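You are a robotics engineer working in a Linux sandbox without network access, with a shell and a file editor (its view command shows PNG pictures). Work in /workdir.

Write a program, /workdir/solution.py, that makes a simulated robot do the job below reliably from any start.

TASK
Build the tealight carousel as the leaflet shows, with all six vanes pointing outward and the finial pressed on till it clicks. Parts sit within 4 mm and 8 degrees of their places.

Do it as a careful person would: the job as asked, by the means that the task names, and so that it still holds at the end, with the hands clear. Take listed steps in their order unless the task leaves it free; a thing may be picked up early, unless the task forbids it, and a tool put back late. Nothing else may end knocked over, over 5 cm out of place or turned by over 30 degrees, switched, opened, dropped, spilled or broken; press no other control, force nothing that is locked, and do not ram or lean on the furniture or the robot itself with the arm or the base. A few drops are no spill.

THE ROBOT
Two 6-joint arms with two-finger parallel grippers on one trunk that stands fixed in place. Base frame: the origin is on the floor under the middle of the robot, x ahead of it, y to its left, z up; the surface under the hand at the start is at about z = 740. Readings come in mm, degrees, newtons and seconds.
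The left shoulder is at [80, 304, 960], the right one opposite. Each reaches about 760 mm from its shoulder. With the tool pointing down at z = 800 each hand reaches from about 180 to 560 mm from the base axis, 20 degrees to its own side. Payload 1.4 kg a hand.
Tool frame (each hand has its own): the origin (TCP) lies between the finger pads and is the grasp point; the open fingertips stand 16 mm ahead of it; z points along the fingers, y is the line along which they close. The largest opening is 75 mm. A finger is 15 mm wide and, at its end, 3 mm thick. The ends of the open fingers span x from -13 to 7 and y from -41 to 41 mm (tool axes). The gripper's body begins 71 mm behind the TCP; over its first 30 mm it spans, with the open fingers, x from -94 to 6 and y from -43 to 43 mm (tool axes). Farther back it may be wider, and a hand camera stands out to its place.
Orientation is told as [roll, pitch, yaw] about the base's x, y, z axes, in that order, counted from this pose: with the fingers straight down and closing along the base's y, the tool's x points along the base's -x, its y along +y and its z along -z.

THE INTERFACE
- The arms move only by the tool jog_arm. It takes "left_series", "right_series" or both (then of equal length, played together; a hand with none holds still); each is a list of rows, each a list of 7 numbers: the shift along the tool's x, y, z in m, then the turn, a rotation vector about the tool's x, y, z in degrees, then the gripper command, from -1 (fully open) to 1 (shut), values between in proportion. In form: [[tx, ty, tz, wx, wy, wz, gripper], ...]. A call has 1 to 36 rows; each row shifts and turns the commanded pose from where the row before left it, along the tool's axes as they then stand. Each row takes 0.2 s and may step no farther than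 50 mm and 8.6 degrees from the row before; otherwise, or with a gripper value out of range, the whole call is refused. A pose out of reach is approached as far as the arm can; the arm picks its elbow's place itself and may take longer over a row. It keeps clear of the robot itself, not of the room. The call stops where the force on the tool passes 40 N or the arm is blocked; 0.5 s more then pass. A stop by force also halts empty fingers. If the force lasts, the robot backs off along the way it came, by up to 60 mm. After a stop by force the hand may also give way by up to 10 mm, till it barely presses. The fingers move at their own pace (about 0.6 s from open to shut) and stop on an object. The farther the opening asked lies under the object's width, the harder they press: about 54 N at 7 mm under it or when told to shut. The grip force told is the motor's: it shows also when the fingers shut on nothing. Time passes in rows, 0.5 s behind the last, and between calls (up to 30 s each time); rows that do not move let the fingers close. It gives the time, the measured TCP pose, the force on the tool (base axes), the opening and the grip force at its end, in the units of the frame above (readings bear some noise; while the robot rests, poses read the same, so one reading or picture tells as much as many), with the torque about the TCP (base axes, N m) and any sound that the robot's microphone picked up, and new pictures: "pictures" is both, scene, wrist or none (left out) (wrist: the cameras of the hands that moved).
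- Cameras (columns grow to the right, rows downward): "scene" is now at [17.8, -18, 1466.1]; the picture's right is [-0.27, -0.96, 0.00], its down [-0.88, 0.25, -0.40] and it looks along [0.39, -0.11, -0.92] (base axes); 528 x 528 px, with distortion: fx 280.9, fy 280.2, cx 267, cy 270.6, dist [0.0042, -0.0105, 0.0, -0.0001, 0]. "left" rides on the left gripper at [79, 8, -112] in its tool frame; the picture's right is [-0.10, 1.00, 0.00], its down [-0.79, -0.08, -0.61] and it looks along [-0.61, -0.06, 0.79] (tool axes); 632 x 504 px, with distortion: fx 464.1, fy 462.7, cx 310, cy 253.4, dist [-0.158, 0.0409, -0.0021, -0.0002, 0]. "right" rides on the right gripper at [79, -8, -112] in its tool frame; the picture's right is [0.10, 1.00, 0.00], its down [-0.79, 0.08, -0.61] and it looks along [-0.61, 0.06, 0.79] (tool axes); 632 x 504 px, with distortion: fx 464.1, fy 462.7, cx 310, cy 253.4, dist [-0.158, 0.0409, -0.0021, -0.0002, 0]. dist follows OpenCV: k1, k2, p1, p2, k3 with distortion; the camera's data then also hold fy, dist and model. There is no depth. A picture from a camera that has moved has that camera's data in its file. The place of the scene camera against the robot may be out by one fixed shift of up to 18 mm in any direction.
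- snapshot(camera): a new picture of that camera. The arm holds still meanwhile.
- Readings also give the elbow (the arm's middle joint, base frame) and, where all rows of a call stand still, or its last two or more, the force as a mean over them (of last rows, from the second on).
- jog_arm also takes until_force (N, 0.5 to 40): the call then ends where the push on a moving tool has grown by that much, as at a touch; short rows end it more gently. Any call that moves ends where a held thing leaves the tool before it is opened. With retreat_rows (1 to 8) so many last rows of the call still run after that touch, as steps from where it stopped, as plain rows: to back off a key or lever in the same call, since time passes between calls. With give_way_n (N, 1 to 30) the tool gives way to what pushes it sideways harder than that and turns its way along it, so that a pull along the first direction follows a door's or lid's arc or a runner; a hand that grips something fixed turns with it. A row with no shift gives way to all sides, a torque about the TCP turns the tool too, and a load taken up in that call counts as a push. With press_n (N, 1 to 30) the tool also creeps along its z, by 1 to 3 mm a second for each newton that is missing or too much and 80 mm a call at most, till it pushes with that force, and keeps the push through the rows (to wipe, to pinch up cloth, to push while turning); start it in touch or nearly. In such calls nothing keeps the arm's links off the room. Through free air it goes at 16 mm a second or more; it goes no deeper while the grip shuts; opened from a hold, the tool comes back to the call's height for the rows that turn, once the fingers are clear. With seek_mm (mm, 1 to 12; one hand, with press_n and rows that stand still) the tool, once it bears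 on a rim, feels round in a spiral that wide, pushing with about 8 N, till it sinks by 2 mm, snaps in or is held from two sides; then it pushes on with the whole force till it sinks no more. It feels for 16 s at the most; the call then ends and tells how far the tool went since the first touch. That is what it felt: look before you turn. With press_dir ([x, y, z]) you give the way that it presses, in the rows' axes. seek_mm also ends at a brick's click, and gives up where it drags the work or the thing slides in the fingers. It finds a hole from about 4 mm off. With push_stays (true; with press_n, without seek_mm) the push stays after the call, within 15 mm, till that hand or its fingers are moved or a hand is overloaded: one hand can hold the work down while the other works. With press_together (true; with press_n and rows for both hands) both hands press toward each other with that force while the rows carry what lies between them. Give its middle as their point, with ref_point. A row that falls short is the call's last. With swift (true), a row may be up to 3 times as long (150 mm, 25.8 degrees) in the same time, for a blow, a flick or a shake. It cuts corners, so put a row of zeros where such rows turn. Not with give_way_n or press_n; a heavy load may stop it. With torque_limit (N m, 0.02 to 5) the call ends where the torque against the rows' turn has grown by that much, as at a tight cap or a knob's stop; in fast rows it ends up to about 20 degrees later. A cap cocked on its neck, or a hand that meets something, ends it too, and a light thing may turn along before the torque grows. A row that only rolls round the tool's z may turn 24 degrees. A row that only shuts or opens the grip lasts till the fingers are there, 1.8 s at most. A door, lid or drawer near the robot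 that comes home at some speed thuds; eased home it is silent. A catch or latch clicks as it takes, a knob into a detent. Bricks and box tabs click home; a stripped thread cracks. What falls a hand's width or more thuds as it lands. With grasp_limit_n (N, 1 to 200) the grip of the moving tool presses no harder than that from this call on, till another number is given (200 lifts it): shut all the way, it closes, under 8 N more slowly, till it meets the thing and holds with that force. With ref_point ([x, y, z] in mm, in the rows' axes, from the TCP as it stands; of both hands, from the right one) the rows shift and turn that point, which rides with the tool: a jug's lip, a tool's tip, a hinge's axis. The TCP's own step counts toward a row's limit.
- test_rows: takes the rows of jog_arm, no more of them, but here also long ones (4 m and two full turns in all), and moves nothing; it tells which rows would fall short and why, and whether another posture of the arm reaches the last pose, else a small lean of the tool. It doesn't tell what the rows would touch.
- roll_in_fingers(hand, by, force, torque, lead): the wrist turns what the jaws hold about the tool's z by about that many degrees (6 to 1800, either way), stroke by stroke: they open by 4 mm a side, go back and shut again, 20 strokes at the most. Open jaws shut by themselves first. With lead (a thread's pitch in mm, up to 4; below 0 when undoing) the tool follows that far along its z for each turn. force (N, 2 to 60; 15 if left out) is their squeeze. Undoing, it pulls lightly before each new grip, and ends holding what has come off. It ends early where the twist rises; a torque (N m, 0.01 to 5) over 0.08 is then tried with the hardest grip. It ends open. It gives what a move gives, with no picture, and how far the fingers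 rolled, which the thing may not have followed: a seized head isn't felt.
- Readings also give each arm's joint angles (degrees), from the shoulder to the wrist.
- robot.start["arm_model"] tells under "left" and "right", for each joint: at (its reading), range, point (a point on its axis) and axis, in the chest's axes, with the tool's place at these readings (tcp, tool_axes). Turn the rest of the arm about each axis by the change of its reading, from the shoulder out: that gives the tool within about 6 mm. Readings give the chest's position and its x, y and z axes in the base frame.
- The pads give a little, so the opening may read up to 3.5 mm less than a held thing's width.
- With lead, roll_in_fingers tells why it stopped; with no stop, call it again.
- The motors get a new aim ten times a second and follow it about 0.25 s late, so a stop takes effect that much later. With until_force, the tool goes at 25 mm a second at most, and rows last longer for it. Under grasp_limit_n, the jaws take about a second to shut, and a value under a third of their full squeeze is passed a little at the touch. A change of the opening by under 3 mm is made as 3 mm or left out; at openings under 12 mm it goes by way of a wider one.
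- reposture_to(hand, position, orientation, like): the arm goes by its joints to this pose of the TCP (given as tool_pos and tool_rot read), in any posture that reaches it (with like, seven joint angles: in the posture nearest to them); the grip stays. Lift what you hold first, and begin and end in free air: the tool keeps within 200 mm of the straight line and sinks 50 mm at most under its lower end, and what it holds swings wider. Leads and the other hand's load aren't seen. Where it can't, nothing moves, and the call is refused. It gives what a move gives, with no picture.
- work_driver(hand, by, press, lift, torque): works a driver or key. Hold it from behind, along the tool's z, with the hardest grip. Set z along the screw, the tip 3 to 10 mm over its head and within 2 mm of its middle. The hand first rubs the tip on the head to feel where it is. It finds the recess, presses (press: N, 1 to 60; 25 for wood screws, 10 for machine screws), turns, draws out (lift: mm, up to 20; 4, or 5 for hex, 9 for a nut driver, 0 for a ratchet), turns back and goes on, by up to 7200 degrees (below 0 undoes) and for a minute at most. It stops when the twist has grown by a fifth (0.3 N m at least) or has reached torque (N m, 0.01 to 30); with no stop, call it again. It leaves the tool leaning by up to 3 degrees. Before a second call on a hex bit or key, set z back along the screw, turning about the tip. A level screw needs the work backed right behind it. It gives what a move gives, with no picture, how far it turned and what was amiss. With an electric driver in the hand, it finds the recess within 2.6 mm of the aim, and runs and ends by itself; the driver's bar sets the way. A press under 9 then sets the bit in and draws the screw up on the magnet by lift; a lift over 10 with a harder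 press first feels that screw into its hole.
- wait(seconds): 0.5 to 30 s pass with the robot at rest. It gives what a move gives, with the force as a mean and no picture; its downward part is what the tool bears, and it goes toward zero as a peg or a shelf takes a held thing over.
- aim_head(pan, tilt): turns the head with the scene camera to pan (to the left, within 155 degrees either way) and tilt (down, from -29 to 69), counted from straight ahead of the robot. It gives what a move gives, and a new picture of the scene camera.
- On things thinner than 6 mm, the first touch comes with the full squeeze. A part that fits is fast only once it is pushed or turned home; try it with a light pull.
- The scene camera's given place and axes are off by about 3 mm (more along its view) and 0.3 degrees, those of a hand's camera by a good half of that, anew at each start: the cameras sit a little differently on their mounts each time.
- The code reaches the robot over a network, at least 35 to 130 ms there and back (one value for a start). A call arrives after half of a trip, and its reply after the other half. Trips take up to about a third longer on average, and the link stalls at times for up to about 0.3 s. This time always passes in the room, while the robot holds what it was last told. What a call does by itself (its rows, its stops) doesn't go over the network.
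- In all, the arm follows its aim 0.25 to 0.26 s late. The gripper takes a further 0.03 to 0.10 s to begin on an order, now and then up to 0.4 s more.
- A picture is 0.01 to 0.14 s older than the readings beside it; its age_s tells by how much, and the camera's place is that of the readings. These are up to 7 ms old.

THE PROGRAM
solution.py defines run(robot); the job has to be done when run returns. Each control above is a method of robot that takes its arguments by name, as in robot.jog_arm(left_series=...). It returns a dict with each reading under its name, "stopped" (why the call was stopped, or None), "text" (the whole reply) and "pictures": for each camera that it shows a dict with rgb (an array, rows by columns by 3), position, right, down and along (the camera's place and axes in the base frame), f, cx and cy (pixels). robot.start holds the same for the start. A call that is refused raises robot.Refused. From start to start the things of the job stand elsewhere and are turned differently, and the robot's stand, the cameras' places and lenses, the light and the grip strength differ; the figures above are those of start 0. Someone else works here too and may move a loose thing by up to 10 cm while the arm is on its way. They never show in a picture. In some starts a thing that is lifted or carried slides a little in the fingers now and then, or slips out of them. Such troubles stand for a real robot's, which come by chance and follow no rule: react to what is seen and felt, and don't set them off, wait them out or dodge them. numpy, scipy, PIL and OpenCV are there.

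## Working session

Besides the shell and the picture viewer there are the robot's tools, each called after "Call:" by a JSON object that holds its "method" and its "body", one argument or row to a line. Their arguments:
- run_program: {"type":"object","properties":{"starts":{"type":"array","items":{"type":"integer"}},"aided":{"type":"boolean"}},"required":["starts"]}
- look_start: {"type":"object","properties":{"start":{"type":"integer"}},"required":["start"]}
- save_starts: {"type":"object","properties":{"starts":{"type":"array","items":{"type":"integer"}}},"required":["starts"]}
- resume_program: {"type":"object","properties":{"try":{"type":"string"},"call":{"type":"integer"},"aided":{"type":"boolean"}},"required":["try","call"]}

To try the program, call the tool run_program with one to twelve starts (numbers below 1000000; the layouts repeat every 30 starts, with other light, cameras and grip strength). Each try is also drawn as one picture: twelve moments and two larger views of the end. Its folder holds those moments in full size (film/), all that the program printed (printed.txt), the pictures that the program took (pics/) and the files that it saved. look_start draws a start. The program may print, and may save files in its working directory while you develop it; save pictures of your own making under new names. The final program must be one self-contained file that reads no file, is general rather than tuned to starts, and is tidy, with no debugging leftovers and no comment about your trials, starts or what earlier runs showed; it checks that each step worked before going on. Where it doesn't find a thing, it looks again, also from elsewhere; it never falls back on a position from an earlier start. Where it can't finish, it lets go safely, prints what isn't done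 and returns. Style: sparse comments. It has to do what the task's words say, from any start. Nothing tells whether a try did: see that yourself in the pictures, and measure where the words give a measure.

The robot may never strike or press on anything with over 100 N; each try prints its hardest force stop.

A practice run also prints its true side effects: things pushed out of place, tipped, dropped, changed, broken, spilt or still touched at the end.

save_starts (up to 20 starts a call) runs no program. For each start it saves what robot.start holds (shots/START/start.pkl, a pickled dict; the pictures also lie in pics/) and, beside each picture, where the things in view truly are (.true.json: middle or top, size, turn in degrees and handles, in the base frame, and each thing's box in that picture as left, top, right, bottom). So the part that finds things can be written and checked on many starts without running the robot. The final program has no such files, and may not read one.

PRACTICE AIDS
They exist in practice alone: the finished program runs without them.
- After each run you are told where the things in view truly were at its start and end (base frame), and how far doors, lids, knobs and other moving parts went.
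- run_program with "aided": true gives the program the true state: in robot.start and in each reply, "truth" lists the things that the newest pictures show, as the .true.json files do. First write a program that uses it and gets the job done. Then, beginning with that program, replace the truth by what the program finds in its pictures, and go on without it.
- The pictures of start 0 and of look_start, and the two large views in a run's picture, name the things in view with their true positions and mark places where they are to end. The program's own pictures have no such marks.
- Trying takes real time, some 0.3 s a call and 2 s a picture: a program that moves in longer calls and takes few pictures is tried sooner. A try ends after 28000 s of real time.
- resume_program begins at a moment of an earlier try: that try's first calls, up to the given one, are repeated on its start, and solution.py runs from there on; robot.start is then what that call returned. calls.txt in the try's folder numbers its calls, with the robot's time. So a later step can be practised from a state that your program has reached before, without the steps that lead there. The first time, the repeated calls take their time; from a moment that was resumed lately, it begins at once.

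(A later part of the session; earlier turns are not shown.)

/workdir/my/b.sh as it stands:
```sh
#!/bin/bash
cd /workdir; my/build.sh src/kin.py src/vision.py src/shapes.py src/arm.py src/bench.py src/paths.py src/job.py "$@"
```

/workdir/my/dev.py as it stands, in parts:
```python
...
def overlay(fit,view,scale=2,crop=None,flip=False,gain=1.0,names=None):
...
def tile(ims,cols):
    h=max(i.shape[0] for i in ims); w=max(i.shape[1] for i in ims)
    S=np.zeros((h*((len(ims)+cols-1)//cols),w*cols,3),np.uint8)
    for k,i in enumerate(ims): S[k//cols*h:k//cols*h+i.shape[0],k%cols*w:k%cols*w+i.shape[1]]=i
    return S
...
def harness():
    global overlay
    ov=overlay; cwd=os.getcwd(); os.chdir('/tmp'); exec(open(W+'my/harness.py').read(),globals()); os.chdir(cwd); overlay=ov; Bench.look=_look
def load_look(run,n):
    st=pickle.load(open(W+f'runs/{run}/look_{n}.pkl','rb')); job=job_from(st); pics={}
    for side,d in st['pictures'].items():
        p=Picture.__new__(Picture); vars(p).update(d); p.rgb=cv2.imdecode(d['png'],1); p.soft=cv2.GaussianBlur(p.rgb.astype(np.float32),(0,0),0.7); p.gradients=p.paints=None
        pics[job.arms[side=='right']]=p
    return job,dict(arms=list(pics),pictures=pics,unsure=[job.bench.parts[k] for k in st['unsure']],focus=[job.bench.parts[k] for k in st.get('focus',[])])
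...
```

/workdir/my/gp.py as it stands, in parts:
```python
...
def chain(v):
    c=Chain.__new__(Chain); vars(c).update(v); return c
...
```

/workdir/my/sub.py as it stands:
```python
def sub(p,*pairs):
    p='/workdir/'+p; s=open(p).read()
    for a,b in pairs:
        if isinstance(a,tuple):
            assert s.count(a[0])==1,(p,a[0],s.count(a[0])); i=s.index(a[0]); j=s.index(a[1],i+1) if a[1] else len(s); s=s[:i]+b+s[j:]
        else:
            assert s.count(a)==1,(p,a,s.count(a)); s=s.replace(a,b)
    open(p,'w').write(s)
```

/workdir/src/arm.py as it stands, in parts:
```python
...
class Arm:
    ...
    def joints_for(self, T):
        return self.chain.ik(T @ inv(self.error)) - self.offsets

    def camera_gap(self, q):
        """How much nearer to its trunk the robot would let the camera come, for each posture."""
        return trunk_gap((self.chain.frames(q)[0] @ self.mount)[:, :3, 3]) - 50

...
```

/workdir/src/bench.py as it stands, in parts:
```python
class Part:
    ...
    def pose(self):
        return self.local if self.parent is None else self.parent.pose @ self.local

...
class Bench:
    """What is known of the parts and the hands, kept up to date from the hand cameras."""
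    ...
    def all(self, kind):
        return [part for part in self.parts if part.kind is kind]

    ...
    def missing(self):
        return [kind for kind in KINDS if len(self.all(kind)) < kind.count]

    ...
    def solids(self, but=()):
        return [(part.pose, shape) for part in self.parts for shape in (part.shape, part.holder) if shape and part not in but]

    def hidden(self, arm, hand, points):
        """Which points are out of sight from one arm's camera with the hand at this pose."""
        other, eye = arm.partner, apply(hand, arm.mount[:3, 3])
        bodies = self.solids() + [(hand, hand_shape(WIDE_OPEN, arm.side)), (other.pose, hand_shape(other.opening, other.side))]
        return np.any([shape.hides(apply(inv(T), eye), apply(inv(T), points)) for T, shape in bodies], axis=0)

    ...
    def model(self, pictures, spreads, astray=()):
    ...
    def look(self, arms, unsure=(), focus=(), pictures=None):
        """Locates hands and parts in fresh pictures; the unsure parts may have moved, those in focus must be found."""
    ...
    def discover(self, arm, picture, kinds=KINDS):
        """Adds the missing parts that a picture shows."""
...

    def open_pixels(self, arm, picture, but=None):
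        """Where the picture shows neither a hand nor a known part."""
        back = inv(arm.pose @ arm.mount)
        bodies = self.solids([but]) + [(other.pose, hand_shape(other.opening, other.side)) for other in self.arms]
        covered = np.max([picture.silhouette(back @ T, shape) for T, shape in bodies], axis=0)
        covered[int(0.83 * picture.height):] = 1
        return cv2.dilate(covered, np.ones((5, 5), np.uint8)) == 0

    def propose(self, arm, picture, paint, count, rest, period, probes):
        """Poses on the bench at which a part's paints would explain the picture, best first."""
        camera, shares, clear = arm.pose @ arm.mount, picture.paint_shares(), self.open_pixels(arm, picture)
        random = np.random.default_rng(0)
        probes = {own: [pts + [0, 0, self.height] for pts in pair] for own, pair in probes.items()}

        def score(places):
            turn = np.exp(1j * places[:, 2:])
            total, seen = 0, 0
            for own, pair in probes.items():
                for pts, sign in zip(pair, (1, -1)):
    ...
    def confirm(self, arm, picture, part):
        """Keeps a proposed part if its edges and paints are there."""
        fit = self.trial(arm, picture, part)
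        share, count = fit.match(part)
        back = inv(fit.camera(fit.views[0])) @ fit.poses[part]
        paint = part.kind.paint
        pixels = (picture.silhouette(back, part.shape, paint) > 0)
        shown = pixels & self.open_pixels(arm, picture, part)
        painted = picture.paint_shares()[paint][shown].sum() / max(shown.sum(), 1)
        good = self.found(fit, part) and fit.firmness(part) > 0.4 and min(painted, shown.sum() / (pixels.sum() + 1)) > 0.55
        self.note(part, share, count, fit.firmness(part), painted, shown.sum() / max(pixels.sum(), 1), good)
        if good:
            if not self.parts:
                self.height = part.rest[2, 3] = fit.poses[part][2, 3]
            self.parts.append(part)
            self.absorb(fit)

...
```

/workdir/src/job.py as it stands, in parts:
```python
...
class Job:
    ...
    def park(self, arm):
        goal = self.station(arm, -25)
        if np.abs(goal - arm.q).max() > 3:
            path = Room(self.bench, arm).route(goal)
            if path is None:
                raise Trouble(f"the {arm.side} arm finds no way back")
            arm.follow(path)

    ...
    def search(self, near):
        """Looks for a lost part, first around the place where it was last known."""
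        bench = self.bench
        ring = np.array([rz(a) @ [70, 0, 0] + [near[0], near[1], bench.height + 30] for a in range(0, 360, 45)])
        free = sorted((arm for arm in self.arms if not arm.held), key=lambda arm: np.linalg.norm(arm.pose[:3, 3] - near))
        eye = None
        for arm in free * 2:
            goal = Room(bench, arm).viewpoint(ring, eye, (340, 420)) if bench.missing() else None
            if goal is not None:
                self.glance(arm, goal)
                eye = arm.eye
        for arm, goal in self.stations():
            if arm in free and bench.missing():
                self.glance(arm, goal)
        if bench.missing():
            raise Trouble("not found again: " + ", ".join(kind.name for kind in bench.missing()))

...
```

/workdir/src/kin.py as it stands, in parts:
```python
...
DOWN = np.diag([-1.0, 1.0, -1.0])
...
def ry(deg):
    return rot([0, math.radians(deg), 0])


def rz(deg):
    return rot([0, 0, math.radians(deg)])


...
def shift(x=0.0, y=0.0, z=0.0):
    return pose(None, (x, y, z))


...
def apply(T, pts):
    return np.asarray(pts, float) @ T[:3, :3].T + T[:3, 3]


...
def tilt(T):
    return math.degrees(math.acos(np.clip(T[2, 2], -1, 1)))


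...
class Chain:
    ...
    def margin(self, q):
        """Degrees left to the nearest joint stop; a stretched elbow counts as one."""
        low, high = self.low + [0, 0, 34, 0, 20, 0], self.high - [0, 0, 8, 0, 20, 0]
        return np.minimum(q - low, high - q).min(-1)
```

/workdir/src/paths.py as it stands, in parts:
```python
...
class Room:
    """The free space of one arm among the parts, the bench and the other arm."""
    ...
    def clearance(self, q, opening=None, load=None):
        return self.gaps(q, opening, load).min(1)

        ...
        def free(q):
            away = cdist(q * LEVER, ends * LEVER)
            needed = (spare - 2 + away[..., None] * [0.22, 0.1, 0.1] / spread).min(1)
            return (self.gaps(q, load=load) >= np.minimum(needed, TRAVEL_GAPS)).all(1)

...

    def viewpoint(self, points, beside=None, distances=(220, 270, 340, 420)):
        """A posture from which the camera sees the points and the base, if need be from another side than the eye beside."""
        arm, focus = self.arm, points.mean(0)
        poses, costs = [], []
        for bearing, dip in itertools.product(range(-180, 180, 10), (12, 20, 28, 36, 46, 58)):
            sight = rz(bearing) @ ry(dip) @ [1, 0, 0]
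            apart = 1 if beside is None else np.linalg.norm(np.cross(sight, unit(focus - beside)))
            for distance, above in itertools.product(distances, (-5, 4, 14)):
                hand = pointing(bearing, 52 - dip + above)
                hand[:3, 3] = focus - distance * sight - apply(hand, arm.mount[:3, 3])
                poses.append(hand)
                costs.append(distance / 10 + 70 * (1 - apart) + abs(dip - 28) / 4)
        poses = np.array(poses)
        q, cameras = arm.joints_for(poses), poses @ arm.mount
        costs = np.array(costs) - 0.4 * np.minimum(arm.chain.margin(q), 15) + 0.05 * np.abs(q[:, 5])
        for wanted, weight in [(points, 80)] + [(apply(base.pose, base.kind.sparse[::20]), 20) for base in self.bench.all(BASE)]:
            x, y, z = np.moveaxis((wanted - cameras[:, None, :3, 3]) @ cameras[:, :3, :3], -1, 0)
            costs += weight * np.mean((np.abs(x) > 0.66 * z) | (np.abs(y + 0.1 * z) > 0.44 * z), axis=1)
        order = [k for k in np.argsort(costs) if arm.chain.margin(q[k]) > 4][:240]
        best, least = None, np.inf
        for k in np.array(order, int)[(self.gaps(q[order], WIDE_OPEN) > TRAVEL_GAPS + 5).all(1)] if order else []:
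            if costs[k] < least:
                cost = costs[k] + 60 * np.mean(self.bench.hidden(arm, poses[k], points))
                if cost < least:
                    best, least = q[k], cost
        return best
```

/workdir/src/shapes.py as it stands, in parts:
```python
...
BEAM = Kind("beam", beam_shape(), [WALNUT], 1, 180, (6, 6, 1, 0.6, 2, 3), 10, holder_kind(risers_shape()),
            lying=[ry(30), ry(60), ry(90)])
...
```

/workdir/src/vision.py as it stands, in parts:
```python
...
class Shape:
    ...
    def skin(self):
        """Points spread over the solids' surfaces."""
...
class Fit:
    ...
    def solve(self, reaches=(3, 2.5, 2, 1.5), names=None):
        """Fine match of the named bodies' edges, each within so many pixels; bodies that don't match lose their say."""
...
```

```bash
cd /workdir; cat > /tmp/e2.py <<'EOF'
exec(open('/workdir/my/sub.py').read())
sub('src/bench.py', ("def open_pixels(self, arm, picture, but=None):", "def open_pixels(self, arm, picture):"), ("self.solids([but]) +", "self.solids() +"), ("self.open_pixels(arm, picture, part)", "self.open_pixels(arm, picture)"))
EOF
python3 /tmp/e2.py
cat > my/refall.py <<'EOF'
exec(open('/workdir/my/dev.py').read()); harness()
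def note(self,p,*a): print('      found' if a[-1] else '      reject', p.kind.name, apply(p.pose,p.kind.skin.mean(0)).round(0), round(tilt(p.pose)), np.round(a[:-1],2))
Bench.note=note
ims=[]
for spec in sys.argv[1:]:
    run,n=spec.split(':'); job,kw=load_look(run,int(n)); b=job.bench
    for p in b.all(BEAM): b.parts.remove(p)
    t0=time.process_time(); fit=b.look(kw['arms'],pictures=kw['pictures']); arm=kw['arms'][0]; print(spec, arm.side)
    b.discover(arm,kw['pictures'][arm],[BEAM])
    for p in b.all(BEAM): print('   ->',apply(p.pose,p.kind.skin.mean(0)).round(0),round(tilt(p.pose)),f'{time.process_time()-t0:.1f}s')
    fit=b.model(kw['pictures'],{}).solve((1.5,))
    ims.append(overlay(fit,fit.views[0],1,flip=True,gain=1.5))
cv2.imwrite('/workdir/my/a.png',tile(ims,3))
EOF
python3 my/refall.py 039_start11:73 039_start11:79 039_start16:80 039_start16:82 039_start9:30 039_start9:32 | grep -v "reject.*\[ *0\.[0-4]"
```

```text
039_start11:73 right
      found beam [ 608. -372.  764.] 60 [  0.79 145.     0.55   0.6    0.9 ]
   -> [ 600. -374.  763.] 67 15.8s
039_start11:79 right
      found beam [ 603. -360.  761.] 30 [  0.98 161.     0.92   0.65   1.  ]
   -> [ 609. -370.  759.] 36 11.2s
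039_start16:80 right
      found beam [ 627. -400.  759.] 30 [  1.   155.     1.     0.84   0.84]
   -> [ 632. -403.  759.] 35 13.5s
039_start16:82 left
      reject beam [ 631. -353.  763.] 0 [  0.72 200.     0.29   0.39   0.94]
      reject beam [ 630. -404.  763.] 0 [  0.72 182.     0.19   0.46   1.  ]
      reject beam [ 629. -379.  762.] 60 [  0.66 185.     0.21   0.36   0.95]
      found beam [ 638. -460.  759.] 30 [  0.88 113.     0.64   0.8    0.99]
   -> [ 642. -457.  758.] 28 13.8s
039_start9:30 right
      found beam [ 681. -390.  758.] 30 [  0.96 170.     0.53   0.68   1.  ]
   -> [ 693. -377.  750.] 34 9.4s
039_start9:32 left
      found beam [ 683. -394.  758.] 30 [  0.61 183.     0.4    0.61   0.84]
   -> [ 673. -401.  759.] 33 10.7s
```

View /workdir/my/a.png

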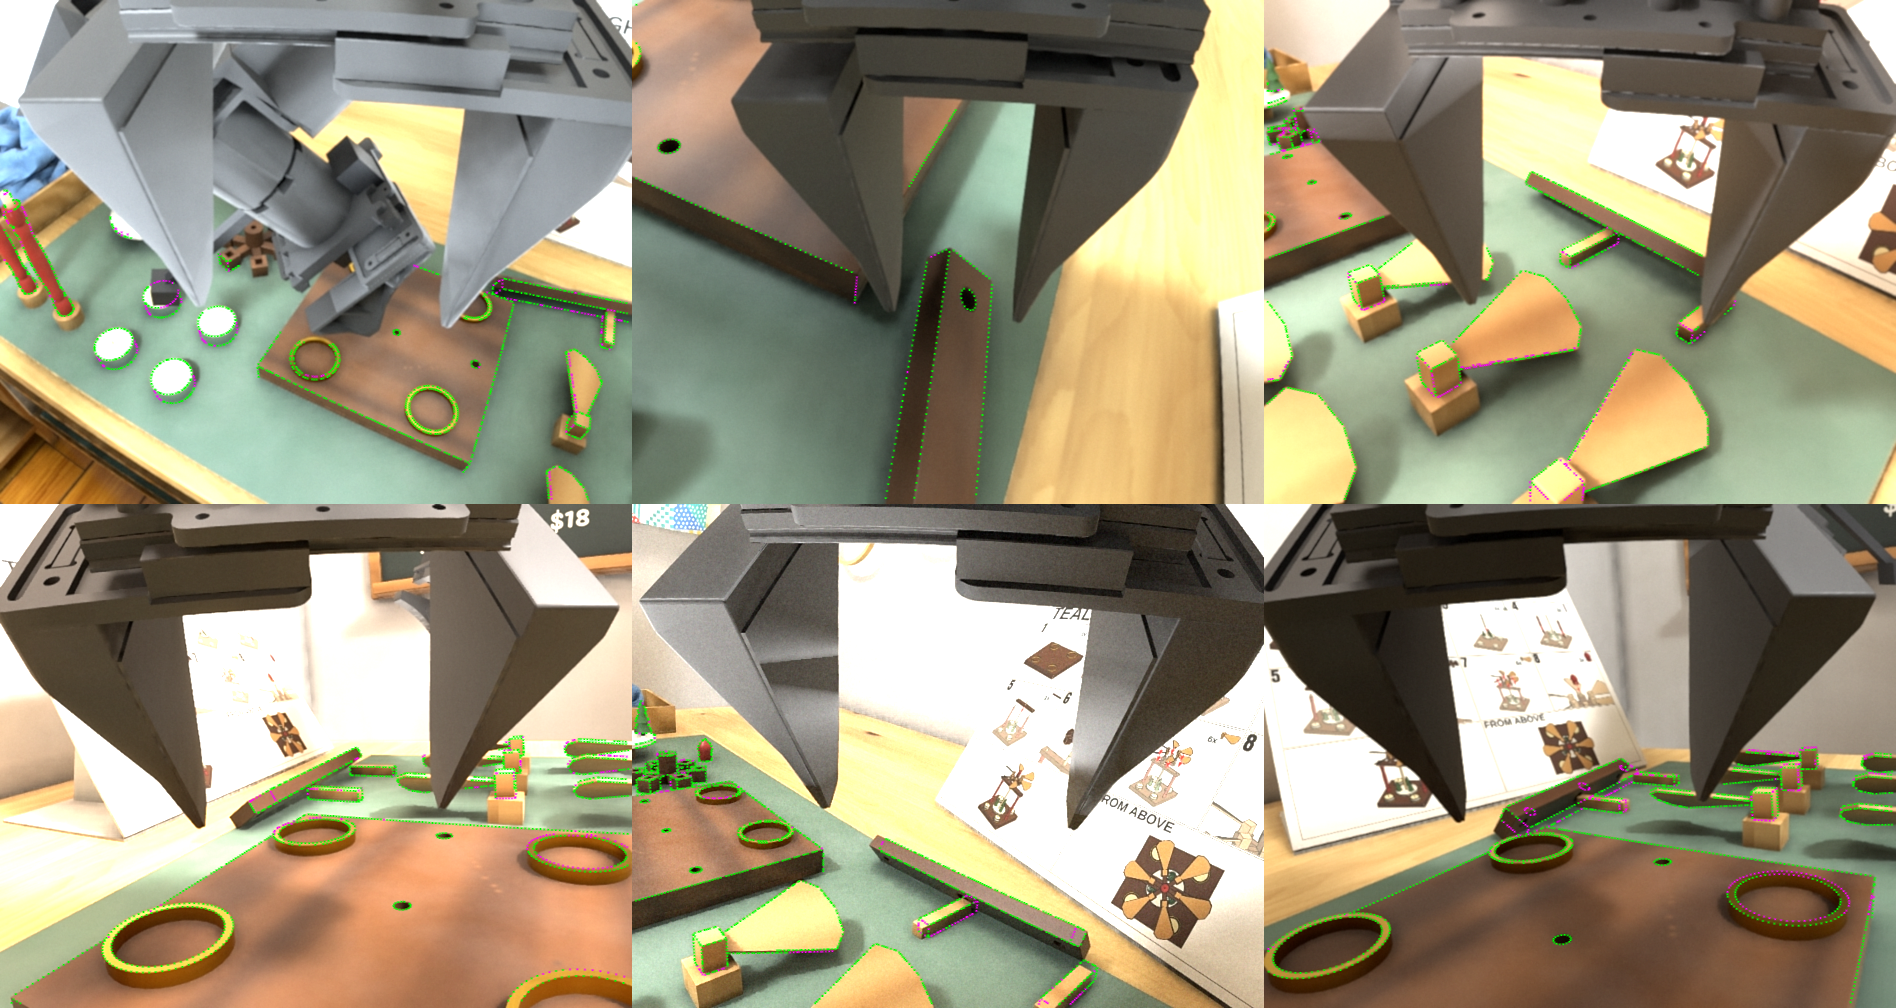

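```bash
cd /workdir; cat runs/039_start{11,16,9}/printed.txt | cut -c1-200 | head -50
```

```text
landed beam 30 [ 585.65 -384.82  760.67] 5 ([580.0, -389.0, 763.0], -108.0)
  ready 43
landed beam 49 [ 605.78 -387.49  759.35] 4 ([598.0, -393.0, 764.0], -95.0)
  ready 59
landed beam 73 [ 604.14 -372.45  760.83] 10 ([608.0, -373.0, 762.0], -77.0)
TROUBLE 84 the beam is not where it was
TROUBLE 109 the beam is not where it was
TROUBLE 117 the beam is not where it was
TROUBLE 133 the beam is not where it was
RAKE 152 3 9.139153027753263 14.104917408856267
TROUBLE 155 the right hand has lost its bearings
RAKE 155 3 9.139153027753263 14.104917408856267
TROUBLE 157 the right hand has lost its bearings
RAKE 157 3 9.139153027753263 14.104917408856267
TROUBLE 159 the beam is not where it was
TROUBLE 181 the beam is not where it was
TROUBLE 203 the beam is not where it was
FAILED beam 203 the beam is not where it was
205 t 592 real 475 cpu 184
landed beam 30 [ 615.94 -391.72  760.29] 5 ([612.0, -394.0, 764.0], -106.0)
  ready 41
landed beam 47 [ 590.54 -345.33  757.47] 3 ([585.0, -348.0, 761.0], -106.0)
  ready 57
landed beam 63 [ 628.84 -365.05  758.66] 4 ([623.0, -368.0, 762.0], -91.0)
  ready 74
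FAILED beam 142 not found again: beam
144 t 374 real 317 cpu 104
landed beam 56 [ 764.81 -503.7   772.94] 85 ([673.0, -391.0, 763.0], -84.0)
RAKE 56 0 7.028084096957242 13.35476249302903
TROUBLE 56 the beam can't be reached
RAKE 56 0 7.028084096957242 13.35476249302903
TROUBLE 56 the beam can't be reached
RAKE 56 0 7.028084096957242 13.35476249302903
TROUBLE 56 the beam can't be reached
RAKE 56 0 7.028084096957242 13.35476249302903
TROUBLE 56 the beam can't be reached
RAKE 56 0 7.028084096957242 13.35476249302903
TROUBLE 56 the beam can't be reached
RAKE 56 0 7.028084096957242 13.35476249302903
TROUBLE 56 the beam can't be reached
RAKE 56 0 7.028084096957242 13.35476249302903
TROUBLE 56 the beam can't be reached
RAKE 56 0 7.028084096957242 13.35476249302903
TROUBLE 56 the beam can't be reached
RAKE 56 0 7.028084096957242 13.35476249302903
TROUBLE 56 the beam can't be reached
FAILED beam 56 the beam can't be reached
58 t 168 real 155 cpu 59
```

```bash
cd /workdir; cat > /tmp/e3.py <<'EOF'
exec(open('/workdir/my/sub.py').read())
sub('src/paths.py', ("distances=(220, 270, 340, 420)):", "distances=(220, 270, 340, 420), best_dip=28):"), ("abs(dip - 28) / 4)", "abs(dip - best_dip) * best_dip / 112)"))
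sub('src/job.py',
 ("""        eye = None
        for arm in free * 2:
            goal = Room(bench, arm).viewpoint(ring, eye, (340, 420)) if bench.missing() else None
""", """        eye = None
        for arm in free[:1] * 2 + free[::-1]:
            if not bench.missing():
                break
            self.park(arm.partner)
            goal = Room(bench, arm).viewpoint(ring, eye, (340, 420), 58)
"""))
EOF
python3 /tmp/e3.py
cat > my/plan.py <<'EOF'
SEED = 0
def PLAN(s): return [(BEAM, 5)]
EOF
my/b.sh my/harness.py my/plan.py my/carry.py my/drops.py
```

```text
(no output)
```

Call:
{"method": "run_program", "body": {
  "starts": [11,16,9,23],
  "aided": true
}}

```text
start 11: the program ran to its end; ended at 227 s after 71 calls; force stops 0; side effects: none; picture: runs/040_start11/film.png
truly, at the start (base frame, mm): carousel base middle [460.0, -205.0, 763.0], turned -90.0 degrees; tree turntable middle [480.0, 125.0, 871.0], turned -90.0 degrees; tealight middle [320.0, -40.0, 757.0], turned -90.0 degrees; tealight middle [320.0, 32.0, 757.0], turned -90.0 degrees; tealight middle [392.0, -40.0, 757.0], turned -90.0 degrees; tealight middle [392.0, 32.0, 757.0], turned -90.0 degrees; turned post middle [325.0, 105.0, 836.0], turned -90.0 degrees; turned post middle [325.0, 165.0, 836.0], turned -90.0 degrees; top beam middle [585.0, -465.0, 765.0], turned -90.0 degrees; spoked hub middle [510.0, -10.0, 767.0], turned -80.0 degrees; fan vane middle [347.0, -385.0, 769.0], turned 0.0 degrees; fan vane middle [347.0, -465.0, 769.0], turned 0.0 degrees; fan vane middle [347.0, -545.0, 769.0], turned 0.0 degrees; fan vane middle [472.0, -385.0, 769.0], turned 0.0 degrees; fan vane middle [472.0, -465.0, 769.0], turned 0.0 degrees; fan vane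 middle [472.0, -545.0, 769.0], turned 0.0 degrees
truly, at the end (base frame, mm): carousel base middle [460.0, -205.0, 763.0], turned -90.0 degrees; tree turntable middle [480.0, 125.0, 871.0], turned -90.0 degrees; tealight middle [320.0, -40.0, 757.0], turned -90.0 degrees; tealight middle [320.0, 32.0, 757.0], turned -90.0 degrees; tealight middle [392.0, -40.0, 757.0], turned -90.0 degrees; tealight middle [392.0, 32.0, 757.0], turned -90.0 degrees; turned post middle [325.0, 105.0, 836.0], turned -90.0 degrees; turned post middle [325.0, 165.0, 836.0], turned -90.0 degrees; top beam middle [612.0, -371.0, 755.0], turned -73.0 degrees; spoked hub middle [510.0, -10.0, 767.0], turned -80.0 degrees; fan vane middle [347.0, -385.0, 769.0], turned 0.0 degrees; fan vane middle [347.0, -465.0, 769.0], turned 0.0 degrees; fan vane middle [347.0, -545.0, 769.0], turned 0.0 degrees; fan vane middle [472.0, -385.0, 769.0], turned 0.0 degrees; fan vane middle [472.0, -465.0, 769.0], turned 0.0 degrees; fan vane middle [472.0, -545.0, 769.0], turned 0.0 degrees
landed beam 30 [ 588.95 -388.23  760.25] 5 ([583.0, -390.0, 763.0], -108.0)
  ready 45
landed beam 51 [ 598.01 -387.7   759.33] 5 ([591.0, -390.0, 763.0], -100.0)
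  ready 64
landed beam 70 [ 616.16 -368.76  752.69] 1 ([612.0, -371.0, 755.0], -73.0)
RAKE 70 0 13.101953718794029 6.223047533986875
TROUBLE 70 the beam can't be reached
RAKE 70 0 13.101953718794029 6.223047533986875
TROUBLE 70 the beam can't be reached
RAKE 70 0 13.101953718794029 6.223047533986875
TROUBLE 70 the beam can't be reached
RAKE 70 0 13.101953718794029 6.223047533986875
TROUBLE 70 the beam can't be reached
RAKE 70 0 13.101953718794029 6.223047533986875
TROUBLE 70 the beam can't be reached
RAKE 70 0 13.101953718794029 6.223047533986875
TROUBLE 70 the beam can't be reached
RAKE 70 0 13.101953718794029 6.223047533986875
TROUBLE 70 the beam can't be reached
RAKE 70 0 13.101953718794029 6.223047533986875
TROUBLE 70 the beam can't be reached
RAKE 70 0 13.101953718794029 6.223047533986875
TROUBLE 70 the beam can't be reached
FAILED beam 70 the beam can't be reached
71 t 227 real 227 cpu 89

start 16: the program ran to its end; ended at 457 s after 145 calls; force stops 0; side effects: none; picture: runs/040_start16/film.png
truly, at the start (base frame, mm): carousel base middle [471.0, -202.0, 763.0], turned -90.0 degrees; tree turntable middle [489.0, 128.0, 871.0], turned -90.0 degrees; tealight middle [330.0, -38.0, 757.0], turned -90.0 degrees; tealight middle [329.0, 34.0, 757.0], turned -90.0 degrees; tealight middle [402.0, -37.0, 757.0], turned -90.0 degrees; tealight middle [401.0, 35.0, 757.0], turned -90.0 degrees; turned post middle [334.0, 107.0, 836.0], turned -90.0 degrees; turned post middle [333.0, 167.0, 836.0], turned -90.0 degrees; top beam middle [598.0, -461.0, 765.0], turned -90.0 degrees; spoked hub middle [520.0, -6.0, 767.0], turned -80.0 degrees; fan vane middle [359.0, -383.0, 769.0], turned 0.0 degrees; fan vane middle [360.0, -463.0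, 769.0], turned 0.0 degrees; fan vane middle [360.0, -543.0, 769.0], turned 0.0 degrees; fan vane middle [484.0, -382.0, 769.0], turned 0.0 degrees; fan vane middle [485.0, -462.0, 769.0], turned 0.0 degrees; fan vane middle [485.0, -542.0, 769.0], turned 0.0 degrees
truly, at the end (base frame, mm): carousel base middle [472.0, -202.0, 763.0], turned -90.0 degrees; tree turntable middle [489.0, 128.0, 871.0], turned -90.0 degrees; tealight middle [330.0, -38.0, 757.0], turned -90.0 degrees; tealight middle [330.0, 34.0, 757.0], turned -90.0 degrees; tealight middle [402.0, -37.0, 757.0], turned -90.0 degrees; tealight middle [402.0, 35.0, 757.0], turned -90.0 degrees; turned post middle [334.0, 107.0, 836.0], turned -90.0 degrees; turned post middle [334.0, 167.0, 836.0], turned -90.0 degrees; top beam middle [666.0, -411.0, 746.0], turned 91.0 degrees; spoked hub middle [520.0, -6.0, 767.0], turned -80.0 degrees; fan vane middle [360.0, -383.0, 769.0], turned 0.0 degrees; fan vane middle [360.0, -463.0, 769.0], turned 0.0 degrees; fan vane middle [361.0, -543.0, 769.0], turned 0.0 degrees; fan vane middle [485.0, -382.0, 769.0], turned 0.0 degrees; fan vane middle [485.0, -462.0, 769.0], turned 0.0 degrees; fan vane middle [486.0, -542.0, 769.0], turned 0.0 degrees
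landed beam 33 [ 612.26 -395.77  760.52] 5 ([609.0, -395.0, 764.0], -101.0)
  ready 44
landed beam 50 [ 600.99 -351.42  766.74] 92 ([599.0, -351.0, 768.0], -110.0)
RAKE 50 27 6.556942693621523 13.224909853328933
TROUBLE 58 the beam can't be reached
TROUBLE 119 the hand doesn't get to the beam
  ready 136
landed beam 144 [ 666.39 -412.84  747.13] 1 ([666.0, -411.0, 746.0], 91.0)
RAKE 144 0 13.011171472932991 6.023817407845086
TROUBLE 144 the beam can't be reached
RAKE 144 0 13.011171472932991 6.023817407845086
TROUBLE 144 the beam can't be reached
RAKE 144 0 13.011171472932991 6.023817407845086
TROUBLE 144 the beam can't be reached
RAKE 144 0 13.011171472932991 6.023817407845086
TROUBLE 144 the beam can't be reached
RAKE 144 0 13.011171472932991 6.023817407845086
TROUBLE 144 the beam can't be reached
RAKE 144 0 13.011171472932991 6.023817407845086
TROUBLE 144 the beam can't be reached
RAKE 144 0 13.011171472932991 6.023817407845086
TROUBLE 144 the beam can't be reached
RAKE 144 0 13.011171472932991 6.023817407845086
TROUBLE 144 the beam can't be reached
RAKE 144 0 13.011171472932991 6.023817407845086
TROUBLE 144 the beam can't be reached
FAILED beam 144 the beam can't be reached
145 t 456 real 454 cpu 94

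start 9: the program ran to its end; ended at 118 s after 35 calls; force stops 0; side effects: none; picture: runs/040_start9/film.png
truly, at the start (base frame, mm): carousel base middle [517.0, -187.0, 763.0], turned -89.0 degrees; tree turntable middle [533.0, 144.0, 871.0], turned -89.0 degrees; tealight middle [375.0, -23.0, 757.0], turned -89.0 degrees; tealight middle [374.0, 49.0, 757.0], turned -89.0 degrees; tealight middle [447.0, -22.0, 757.0], turned -89.0 degrees; tealight middle [446.0, 50.0, 757.0], turned -89.0 degrees; turned post middle [379.0, 122.0, 836.0], turned -89.0 degrees; turned post middle [378.0, 182.0, 836.0], turned -89.0 degrees; top beam middle [644.0, -445.0, 765.0], turned -89.0 degrees; spoked hub middle [565.0, 9.0, 767.0], turned -79.0 degrees; fan vane middle [405.0, -368.0, 769.0], turned 1.0 degrees; fan vane middle [406.0, -448.0, 769.0], turned 1.0 degrees; fan vane middle [407.0, -528.0, 769.0], turned 1.0 degrees; fan vane middle [530.0, -366.0, 769.0], turned 1.0 degrees; fan vane middle [531.0, -446.0, 769.0], turned 1.0 degrees; fan vane middle [532.0, -526.0, 769.0], turned 1.0 degrees
truly, at the end (base frame, mm): carousel base middle [517.0, -187.0, 763.0], turned -89.0 degrees; tree turntable middle [533.0, 144.0, 871.0], turned -89.0 degrees; tealight middle [375.0, -23.0, 757.0], turned -89.0 degrees; tealight middle [374.0, 49.0, 757.0], turned -89.0 degrees; tealight middle [447.0, -22.0, 757.0], turned -89.0 degrees; tealight middle [446.0, 50.0, 757.0], turned -89.0 degrees; turned post middle [379.0, 122.0, 836.0], turned -89.0 degrees; turned post middle [378.0, 182.0, 836.0], turned -89.0 degrees; top beam middle [673.0, -390.0, 763.0], turned -82.0 degrees; spoked hub middle [565.0, 9.0, 767.0],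 turned -79.0 degrees; fan vane middle [405.0, -368.0, 769.0], turned 1.0 degrees; fan vane middle [406.0, -448.0, 769.0], turned 1.0 degrees; fan vane middle [407.0, -528.0, 769.0], turned 1.0 degrees; fan vane middle [530.0, -366.0, 769.0], turned 1.0 degrees; fan vane middle [531.0, -446.0, 769.0], turned 1.0 degrees; fan vane middle [532.0, -526.0, 769.0], turned 1.0 degrees
landed beam 34 [ 675.26 -391.14  762.42] 48 ([673.0, -390.0, 763.0], -82.0)
RAKE 34 0 13.149568604968596 13.681567841171105
TROUBLE 34 the beam can't be reached
RAKE 34 0 13.149568604968596 13.681567841171105
TROUBLE 34 the beam can't be reached
RAKE 34 0 13.149568604968596 13.681567841171105
TROUBLE 34 the beam can't be reached
RAKE 34 0 13.149568604968596 13.681567841171105
TROUBLE 34 the beam can't be reached
RAKE 34 0 13.149568604968596 13.681567841171105
TROUBLE 34 the beam can't be reached
RAKE 34 0 13.149568604968596 13.681567841171105
TROUBLE 34 the beam can't be reached
RAKE 34 0 13.149568604968596 13.681567841171105
TROUBLE 34 the beam can't be reached
RAKE 34 0 13.149568604968596 13.681567841171105
TROUBLE 34 the beam can't be reached
RAKE 34 0 13.149568604968596 13.681567841171105
TROUBLE 34 the beam can't be reached
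FAILED beam 34 the beam can't be reached
35 t 118 real 111 cpu 37

start 23: the program ran to its end; ended at 207 s after 67 calls; force stops 0; side effects: none; picture: runs/040_start23/film.png
truly, at the start (base frame, mm): carousel base middle [469.0, -198.0, 763.0], turned -90.0 degrees; tree turntable middle [488.0, 132.0, 871.0], turned -90.0 degrees; tealight middle [329.0, -34.0, 757.0], turned -90.0 degrees; tealight middle [328.0, 38.0, 757.0], turned -90.0 degrees; tealight middle [401.0, -34.0, 757.0], turned -90.0 degrees; tealight middle [400.0, 38.0, 757.0], turned -90.0 degrees; turned post middle [333.0, 111.0, 836.0], turned -90.0 degrees; turned post middle [333.0, 171.0, 836.0], turned -90.0 degrees; top beam middle [595.0, -458.0, 765.0], turned -90.0 degrees; spoked hub middle [518.0, -3.0, 767.0], turned -80.0 degrees; fan vane middle [357.0, -379.0, 769.0], turned 0.0 degrees; fan vane middle [357.0, -459.0, 769.0], turned 0.0 degrees; fan vane middle [357.0, -539.0, 769.0], turned 0.0 degrees; fan vane middle [482.0, -378.0, 769.0], turned 0.0 degrees; fan vane middle [482.0, -458.0, 769.0], turned 0.0 degrees; fan vane middle [482.0, -538.0, 769.0], turned 0.0 degrees
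truly, at the end (base frame, mm): carousel base middle [469.0, -198.0, 763.0], turned -90.0 degrees; tree turntable middle [488.0, 132.0, 871.0], turned -90.0 degrees; tealight middle [329.0, -34.0, 757.0], turned -90.0 degrees; tealight middle [328.0, 38.0, 757.0], turned -90.0 degrees; tealight middle [401.0, -34.0, 757.0], turned -90.0 degrees; tealight middle [400.0, 38.0, 757.0], turned -90.0 degrees; turned post middle [333.0, 111.0, 836.0], turned -90.0 degrees; turned post middle [333.0, 171.0, 836.0], turned -90.0 degrees; top beam middle [635.0, -411.0, 755.0], turned -81.0 degrees; spoked hub middle [518.0, -3.0, 767.0], turned -80.0 degrees; fan vane middle [357.0, -379.0, 769.0], turned 0.0 degrees; fan vane middle [357.0, -459.0, 769.0], turned 0.0 degrees; fan vane middle [357.0, -539.0, 769.0], turned 0.0 degrees; fan vane middle [482.0, -378.0, 769.0], turned 0.0 degrees; fan vane middle [482.0, -458.0, 769.0], turned 0.0 degrees; fan vane middle [482.0, -538.0, 769.0], turned 0.0 degrees
landed beam 31 [ 614.8  -371.33  759.04] 5 ([614.0, -367.0, 762.0], -116.0)
TROUBLE 44 the hand doesn't get to the beam
  ready 60
landed beam 66 [ 634.29 -416.61  753.49] 1 ([635.0, -411.0, 755.0], -81.0)
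RAKE 66 0 13.058858234021514 6.128332806432582
TROUBLE 66 the beam can't be reached
RAKE 66 0 13.058858234021514 6.128332806432582
TROUBLE 66 the beam can't be reached
RAKE 66 0 13.058858234021514 6.128332806432582
TROUBLE 66 the beam can't be reached
RAKE 66 0 13.058858234021514 6.128332806432582
TROUBLE 66 the beam can't be reached
RAKE 66 0 13.058858234021514 6.128332806432582
TROUBLE 66 the beam can't be reached
RAKE 66 0 13.058858234021514 6.128332806432582
TROUBLE 66 the beam can't be reached
RAKE 66 0 13.058858234021514 6.128332806432582
TROUBLE 66 the beam can't be reached
RAKE 66 0 13.058858234021514 6.128332806432582
TROUBLE 66 the beam can't be reached
RAKE 66 0 13.058858234021514 6.128332806432582
TROUBLE 66 the beam can't be reached
FAILED beam 66 the beam can't be reached
67 t 207 real 195 cpu 63
```

```bash
cd /workdir; cat my/lost.py | head -20; cat my/beams.py | head -20; grep -l "beam has left the fingers" runs/*/printed.txt; cat src/kin.py | sed -n 60,154p
```

```text
import re,sys,glob
for f in sorted(glob.glob(f'/workdir/runs/{sys.argv[1]}*/out.txt')):
    out=[]; kind=''
    for l in open(f):
        if 'GRASP' in l: kind=l.split()[1][:4]
        if l.startswith('  look'):
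            for s,h,c in re.findall(r' ([lr]) (\d+)/(\d+)',l):
                if int(c)>100 and int(h)<0.6*int(c): out.append(f'{l.split()[1]}{s}:{kind}:{h}/{c}')
    print(f.split('/')[-2],*out)
exec(open('/workdir/my/dev.py').read()); harness()
import re
for f in sorted(g for p in sys.argv[1:] for g in glob.glob(W+f'runs/{p}*/out.txt')):
    L=open(f).read().split('\n'); kind=None
    for i,l in enumerate(L):
        if 'GRASP' in l: kind=l.split()[1]
        if kind=='beam' and l.strip().startswith('opening'):
            n=int(L[i+1].split()[1]) if 'look' in L[i+1] else None
            if n is None: continue
            try: st=pickle.load(open(f.replace('out.txt',f'look_{n}.pkl'),'rb'))
            except Exception: continue
            p=[p for p in st['parts'] if isinstance(p['parent'],str)][0]; g=inv(p['local']); op=float(l.split()[1])
            tips=[apply(g,(0,s*op/2,16)) for s in (-1,1)]
            print(f.split('/')[-2],l.strip(),f'sway {np.degrees(np.arcsin(g[2,1])):.0f} lean {np.degrees(np.arcsin(g[1,2])):.0f} y {g[1,3]:.0f} tips z',np.round([t[2] for t in tips],1),'SLIP' if 'left the tool' in L[i+2] else '')


def apply(T, pts):
    return np.asarray(pts, float) @ T[:3, :3].T + T[:3, 3]


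def twist(T):
    return np.r_[T[:3, 3], rotvec(T[:3, :3])]


def nudged(T, delta):
    return T @ pose(rot(delta[3:]), delta[:3])


def heading(T):
    return math.degrees(math.atan2(T[1, 0] - T[0, 1], T[0, 0] + T[1, 1]))


def tilt(T):
    return math.degrees(math.acos(np.clip(T[2, 2], -1, 1)))


def wrap(deg, period=360):
    return (deg + period / 2) % period - period / 2


def pointing(yaw, lean, p=(0, 0, 0)):
    """A tool pose with the fingers leaning forward from straight down, towards the given heading."""
    return pose(rz(yaw) @ ry(-lean) @ DOWN, p)


def trunk_gap(points):
    return np.hypot(np.maximum(points[..., 0] - 152, 0), np.maximum(points[..., 2] - 835, 0))


def read_pose(reply, side):
    roll, pitch, yaw = reply[side + "_tool_rot"]
    return pose(rz(yaw) @ ry(pitch) @ rx(roll) @ DOWN, reply[side + "_tool_pos"])


class Chain:
    """Kinematics of one arm in the base frame, for many postures at once; degrees, signed as on the right arm."""

    JOINTS = [0, 1, 3, 4, 5, 6]

    def __init__(self, start, side):
        model = start["arm_model"][side]
        at = np.array(model["at"], float)[self.JOINTS]
        points = np.array(model["point"], float)[self.JOINTS] + start["chest position"]
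        self.low, self.high = np.array(model["range"], float)[self.JOINTS].T
        self.low[0], self.high[0] = -100, 100
        self.home = read_pose(start, side)
        self.foot = points[0]
        roll_axis = unit(model["axis"][6])
        wrist = points[5] + roll_axis * ((points[4] - points[5]) @ roll_axis)
        self.wrist = (wrist - start["chest position"] - model["tcp"]) @ np.array(model["tool_axes"], float).T * [1, 0, 1]
        flat = (np.vstack([points[:4], wrist]) - self.foot) @ rz(at[0] * model["axis"][0][2])
        # The links as complex numbers (out + i up) in the arm's plane, with all joints at zero.
        self.links = np.diff(flat[:, 0] + 1j * flat[:, 2]) * np.exp(1j * np.radians(np.cumsum(np.r_[0, at[1:4]])))

    def frames(self, q):
        """Tool poses, and the places of shoulder, elbow and both wrist joints."""
        q = np.atleast_2d(q)
        pitch = np.cumsum(np.c_[np.zeros(len(q)), q[:, 1:4]], axis=1)
        flat = np.cumsum(self.links * np.exp(-1j * np.radians(pitch)), axis=1)
        swing = np.radians(q[:, :1])
        points = self.foot + np.stack([flat.real * np.cos(swing), flat.real * np.sin(swing), flat.imag], -1)
        hand = Rotation.from_euler("YXZ", np.c_[pitch[:, 3] - 180, 90 - q[:, 4], -q[:, 5]], degrees=True)
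        T = np.tile(np.eye(4), (len(q), 1, 1))
        T[:, :3, :3] = (Rotation.from_rotvec(swing * [0, 0, 1]) * hand).as_matrix() @ DOWN
        T[:, :3, 3] = points[:, 3] - T[:, :3, :3] @ self.wrist
        return T, points

    def fk(self, q):
        T = self.frames(q)[0]
        return T[0] if np.ndim(q) == 1 else T

    def ik(self, goal):
        T = np.reshape(goal, (-1, 4, 4))
        wrist = T[:, :3, :3] @ self.wrist + T[:, :3, 3] - self.foot
        swing = np.arctan2(wrist[:, 1], wrist[:, 0])
        hand = Rotation.from_rotvec(-swing[:, None] * [0, 0, 1]) * Rotation.from_matrix(T[:, :3, :3] @ DOWN)
        pitch, yaw, roll = hand.as_euler("YXZ").T
        offset, upper, lower, last = self.links
        span = np.hypot(wrist[:, 0], wrist[:, 1]) + 1j * wrist[:, 2] - offset + last * np.exp(-1j * pitch)
        bend = np.arccos(np.clip((np.abs(span) ** 2 - abs(upper) ** 2 - abs(lower) ** 2) / (2 * abs(upper * lower)), -1, 1))
        elbow = bend + np.angle(lower / upper)
        shoulder = np.angle((upper + lower * np.exp(-1j * elbow)) / span)
        q = np.degrees(np.c_[swing, shoulder, elbow, pitch + np.pi - shoulder - elbow, np.pi / 2 - yaw, -roll])
        return q[0] if np.ndim(goal) == 2 else q

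    def margin(self, q):
        """Degrees left to the nearest joint stop; a stretched elbow counts as one."""
        low, high = self.low + [0, 0, 34, 0, 20, 0], self.high - [0, 0, 8, 0, 20, 0]
        return np.minimum(q - low, high - q).min(-1)
```

```bash
cd /workdir; for f in $(grep -l "left the tool" runs/0[23]*/out.txt); do echo "$f: $(grep -m1 'found beam' $f | cut -c1-40) -> $(grep -A200 -m1 'left the tool' $f | grep -m1 'found beam' | cut -c1-40) $(grep -c 'left the tool' $f)"; done
cat > /tmp/r1.py <<'EOF'
exec(open('/workdir/my/dev.py').read()); harness()
job,kw=load_look('040_start23',66); b=job.bench; arm=job.arms[1]
for p in b.all(BEAM): b.parts.remove(p)
room=Room(b,arm,alone=True); print(b.extent, b.height, arm.chain.low, arm.chain.high)
for x in (610,630,650,670,690):
  for y in (-340,):
    out=[]
    for hd in (-90,-60,-30,0,30,60,90):
        ok=[]
        for t in range(0,61,5):
            T=pose(ry(-t)@rz(hd)@DOWN,(x,y,b.height+5))@shift(0,0,-16)
            q=arm.joints_for(T[None])
            if arm.chain.margin(q)[0]>4 and arm.camera_gap(q)[0]>2: ok.append(f'{t}{"" if room.clearance(q,0)[0]>0 else "x"}')
        out.append(f'{hd}:'+','.join(ok))
    print(x,y,*out)
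EOF
python3 /tmp/r1.py
```

```text
runs/027_start20/out.txt:       found beam [ 538. -435.] [  0.96 1 ->       found beam [ 537. -425.] [  0.92 2 3
runs/030_start23/out.txt:       found beam [ 592. -458.] [  0.93 1 ->       found beam [ 605. -390.] [  0.73 1 3
runs/030_start28/out.txt:       found beam [ 592. -437.] [  0.97 1 ->       found beam [ 614. -313.] [  0.86 1 3
runs/032_start23/out.txt:  ->  2
runs/033_start23/out.txt:  ->  2
runs/037_start23/out.txt:  ->  2
runs/038_start23/out.txt:       found beam [ 611. -405.] [  0.95 2 ->       found beam [ 611. -405.] [  0.95 2 2
(array([ 310.89, -564.28,  748.44]), array([607.48, 176.31, 983.55])) 748.4561430351886 [-100.  -88.    2.  -88.    2. -118.] [100. 118. 175.  88. 178. 118.]
610 -340 -90:10,15,20,25,30,35,40,45x,50x,55x,60x -60:15,20,25,30,35,40,45,50x,55x,60x -30:20x,25,30,35,40,45x,50x,55x,60x 0:20,25,30,35,40,45,50x,55x,60x 30:15x,20x,25,30,35,40x,45x,50x,55x,60x 60:15,20,25,30,35,40,45,50,55x,60x 90:10,15,20,25,30,35,40,45,50x,55x,60x
630 -340 -90:15,20,25,30,35,40,45,50,55x,60x -60:20x,25,30,35,40,45,50,55x,60x -30:25x,30x,35,40,45x,50x,55x,60x 0:25x,30,35,40,45x,50x,55x,60x 30:20x,25x,30x,35,40x,45x,50x,55x,60x 60:20x,25,30,35,40,45,50,55x,60x 90:15,20,25,30,35,40,45,50x,55x,60x
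650 -340 -90:20,25,30,35,40,45,50,55,60 -60:25x,30x,35,40,45,50x,55x,60x -30:25x,30x,35x,40x,45x,50x,55x,60x 0:30x,35x,40x,45x,50x,55x,60x 30:25x,30x,35x,40x,45x,50x,55x,60x 60:25x,30x,35,40,45,50,55x,60x 90:20,25,30,35,40,45,50x,55x,60x
670 -340 -90:25x,30x,35x,40,45,50,55,60x -60:30x,35x,40x,45x,50x,55x,60x -30:30x,35x,40x,45x,50x,55x,60x 0:30x,35x,40x,45x,50x,55x,60x 30:30x,35x,40x,45x,50x,55x,60x 60:25x,30x,35x,40x,45x,50x,55x,60x 90:20x,25x,30x,35x,40,45,50,55x,60x
690 -340 -90:30x,35x,40x,45x,50x,55x,60x -60:35x,40x,45x,50x,55x,60x -30:35x,40x,45x,50x,55x,60x 0:35x,40x,45x,50x,55x,60x 30:35x,40x,45x,50x,55x,60x 60:30x,35x,40x,45x,50x,55x,60x 90:25x,30x,35x,40x,45x,50x,55x,60x
```

```bash
cd /workdir; awk '/RAKE/{f=1} f' runs/040_start16/out.txt | cut -c1-170 | head -90
```

```text
 RAKE 27 6.56 13.22 
  look 53 r 336/389 d=3.7mm,0.4° 0.4s
      reach [-3.5  -0.56 -4.09]
      reach [-0.57  0.63  0.19]
 TROUBLE the beam can't be reached [58 t=185]
  look 61 r 977/1148 d=2.2mm,0.3° 0.5s
      found beam [ 575. -345.] [  0.96 308.     0.85   0.87   0.98]
 GRASP beam right 0.0 -110.53 [61 t=191]
  look 64 r 624/717 d=2.1mm,0.3° 0.4s
  look 66 r 541/623 d=0.2mm,0.1° 0.2s
      reach [-0.49 -0.06 -1.62]
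      reach [-1.09  0.35 -0.62]
  look 69 r 391/472 d=0.2mm,0.0° 0.2s
    opening 25.0 [1.44 0.16 0.89] 
  look 72 r 373/452 d=0.7mm,0.2° held 0.85/120 [ 0.  -0.  -0.1 -0.   0.   0.3] 0.3s
  look 78 r 232/315 d=1.6mm,0.7° l 987/1170 d=14.4mm,1.6° held 0.94/306 [ 0.   0.1  0.4  0.1 -0.6  0.1] vane13:0.26/68 1.1s
    hover off [ 4.11  1.51 27.3 ] tilt [15.94  0.05] yaw -179.2 2 
    sink [ 1.3  -0.8  16.17] [-1.9  0.1  0.5] 
    sink [ 1.32 -0.75  4.83] [ 2.9 -0.4  0.1] 
    sink [ 0.38 -0.61  3.79] [ 1.9 -0.4  2. ] 
    sink [ 0.12 -0.51  3.72] [-3.9  0.5  2.9] 
  look 84 r 168/230 d=0.1mm,0.1° l 963/1110 d=0.3mm,0.1° held 0.84/296 [-0.1 -0.   0.1 -0.   0.   0. ] 0.4s
    sunk off [ 0.25 -0.63  3.67] tilt [15.62  0.15] yaw -179.4 
    sink [-0.01 -0.18  3.58] [-7.1  0.7  2.2] 
  look 87 r 168/226 d=0.2mm,0.1° l 972/1113 d=0.2mm,0.0° held 0.87/297 [-0.1  0.   0.1  0.   0.  -0. ] 0.3s
    sunk off [-0.03 -0.28  3.68] tilt [15.72  0.1 ] yaw 180.0 
    sink [-0.79  0.02  3.51] [-3.1  0.7  4.1] 
  look 90 r 169/231 d=0.2mm,0.0° l 964/1111 d=0.1mm,0.0° held 0.86/306 [-0.   0.   0.1 -0.  -0.1  0. ] 0.3s
    sunk off [-0.49 -0.2   3.75] tilt [15.88 -0.  ] yaw 180.0 
  look 94 r 496/646 d=1.9mm,0.6° l 1167/1327 d=0.3mm,0.1° 0.7s
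 END off [-1.06  0.51 -0.07] tilt [-0.27  0.12] yaw -179.7 (np.float64(0.8175519630484989), np.int64(433)) beam [ 600. -461.] 91.0 hub [520.  -6.] -80.0 turn [489. 128.] 
 GRASP beam right 22.27 -91.43 [94 t=275]
  look 97 r 493/549 d=3.5mm,0.3° 0.4s
  look 99 r 391/447 d=1.2mm,0.2° 0.2s
      reach [-0.47  0.8  -4.61]
      reach [ 0.25 -0.21 -3.02]
      reach [-0.86 -0.09 -3.22]
      reach [-1.08  1.39 -3.61]
  look 104 r 333/387 d=0.7mm,0.1° 0.2s
      reach [ 2.71 -0.03 -2.93]
      reach [ 1.1  -0.82 -2.93]
      reach [ 0.5   0.17 -2.9 ]
      reach [ 0.5  -0.81 -2.63]
  look 109 r 314/400 d=0.4mm,0.1° vane12:0.58/74 vane14:0.43/53 0.1s
      reach [ 0.78  0.77 -3.1 ]
      reach [ 1.18  1.26 -2.91]
      reach [ 0.88  1.07 -2.72]
      reach [ 0.78  1.07 -2.71]
  look 114 r 292/397 d=0.4mm,0.1° vane14:0.40/50 holder16:0.49/39 0.1s
      reach [ 1.13  1.2  -2.93]
      reach [ 0.92  1.2  -2.47]
      reach [ 0.72  1.01 -2.46]
      reach [ 0.63  0.9  -2.33]
  look 119 r 290/388 d=0.5mm,0.1° vane14:0.39/46 holder16:0.46/37 0.1s
 TROUBLE the hand doesn't get to the beam [119 t=365]
 GRASP beam right 20.0 89.64 [122 t=375]
  look 126 r 582/646 d=2.5mm,1.1° 0.6s
  look 128 r 456/526 d=0.4mm,0.3° 0.3s
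      reach [-0.51 -2.79 -2.18]
      reach [ 0.61  0.5  -1.78]
      reach [ 0.59  0.31 -1.57]
      reach [-0.21  0.11 -1.57]
  look 133 r 405/494 d=0.7mm,0.3° 0.2s
    opening 27.2 [0.76 0.77 1.83] 
  look 136 r 166/217 d=1.2mm,0.2° held 0.89/203 [-0.  -0.1  0.1 -0.2 -0.  -0.3] 0.2s
DROP beam [ 625.89 -408.56  817.76] 8.32
  look 144 r 786/923 d=0.4mm,0.7° 0.5s
      found beam [ 655. -418.] [  0.87 244.     0.81   0.72   0.9 ]
 RAKE 0 13.01 6.02 
 TROUBLE the beam can't be reached [144 t=436]
 RAKE 0 13.01 6.02 
 TROUBLE the beam can't be reached [144 t=436]
 RAKE 0 13.01 6.02 
 TROUBLE the beam can't be reached [144 t=436]
 RAKE 0 13.01 6.02 
 TROUBLE the beam can't be reached [144 t=436]
 RAKE 0 13.01 6.02 
 TROUBLE the beam can't be reached [144 t=436]
 RAKE 0 13.01 6.02 
 TROUBLE the beam can't be reached [144 t=436]
 RAKE 0 13.01 6.02 
 TROUBLE the beam can't be reached [144 t=436]
 RAKE 0 13.01 6.02 
 TROUBLE the beam can't be reached [144 t=436]
 RAKE 0 13.01 6.02 
 TROUBLE the beam can't be reached [144 t=436]
FAILED beam the beam can't be reached
```

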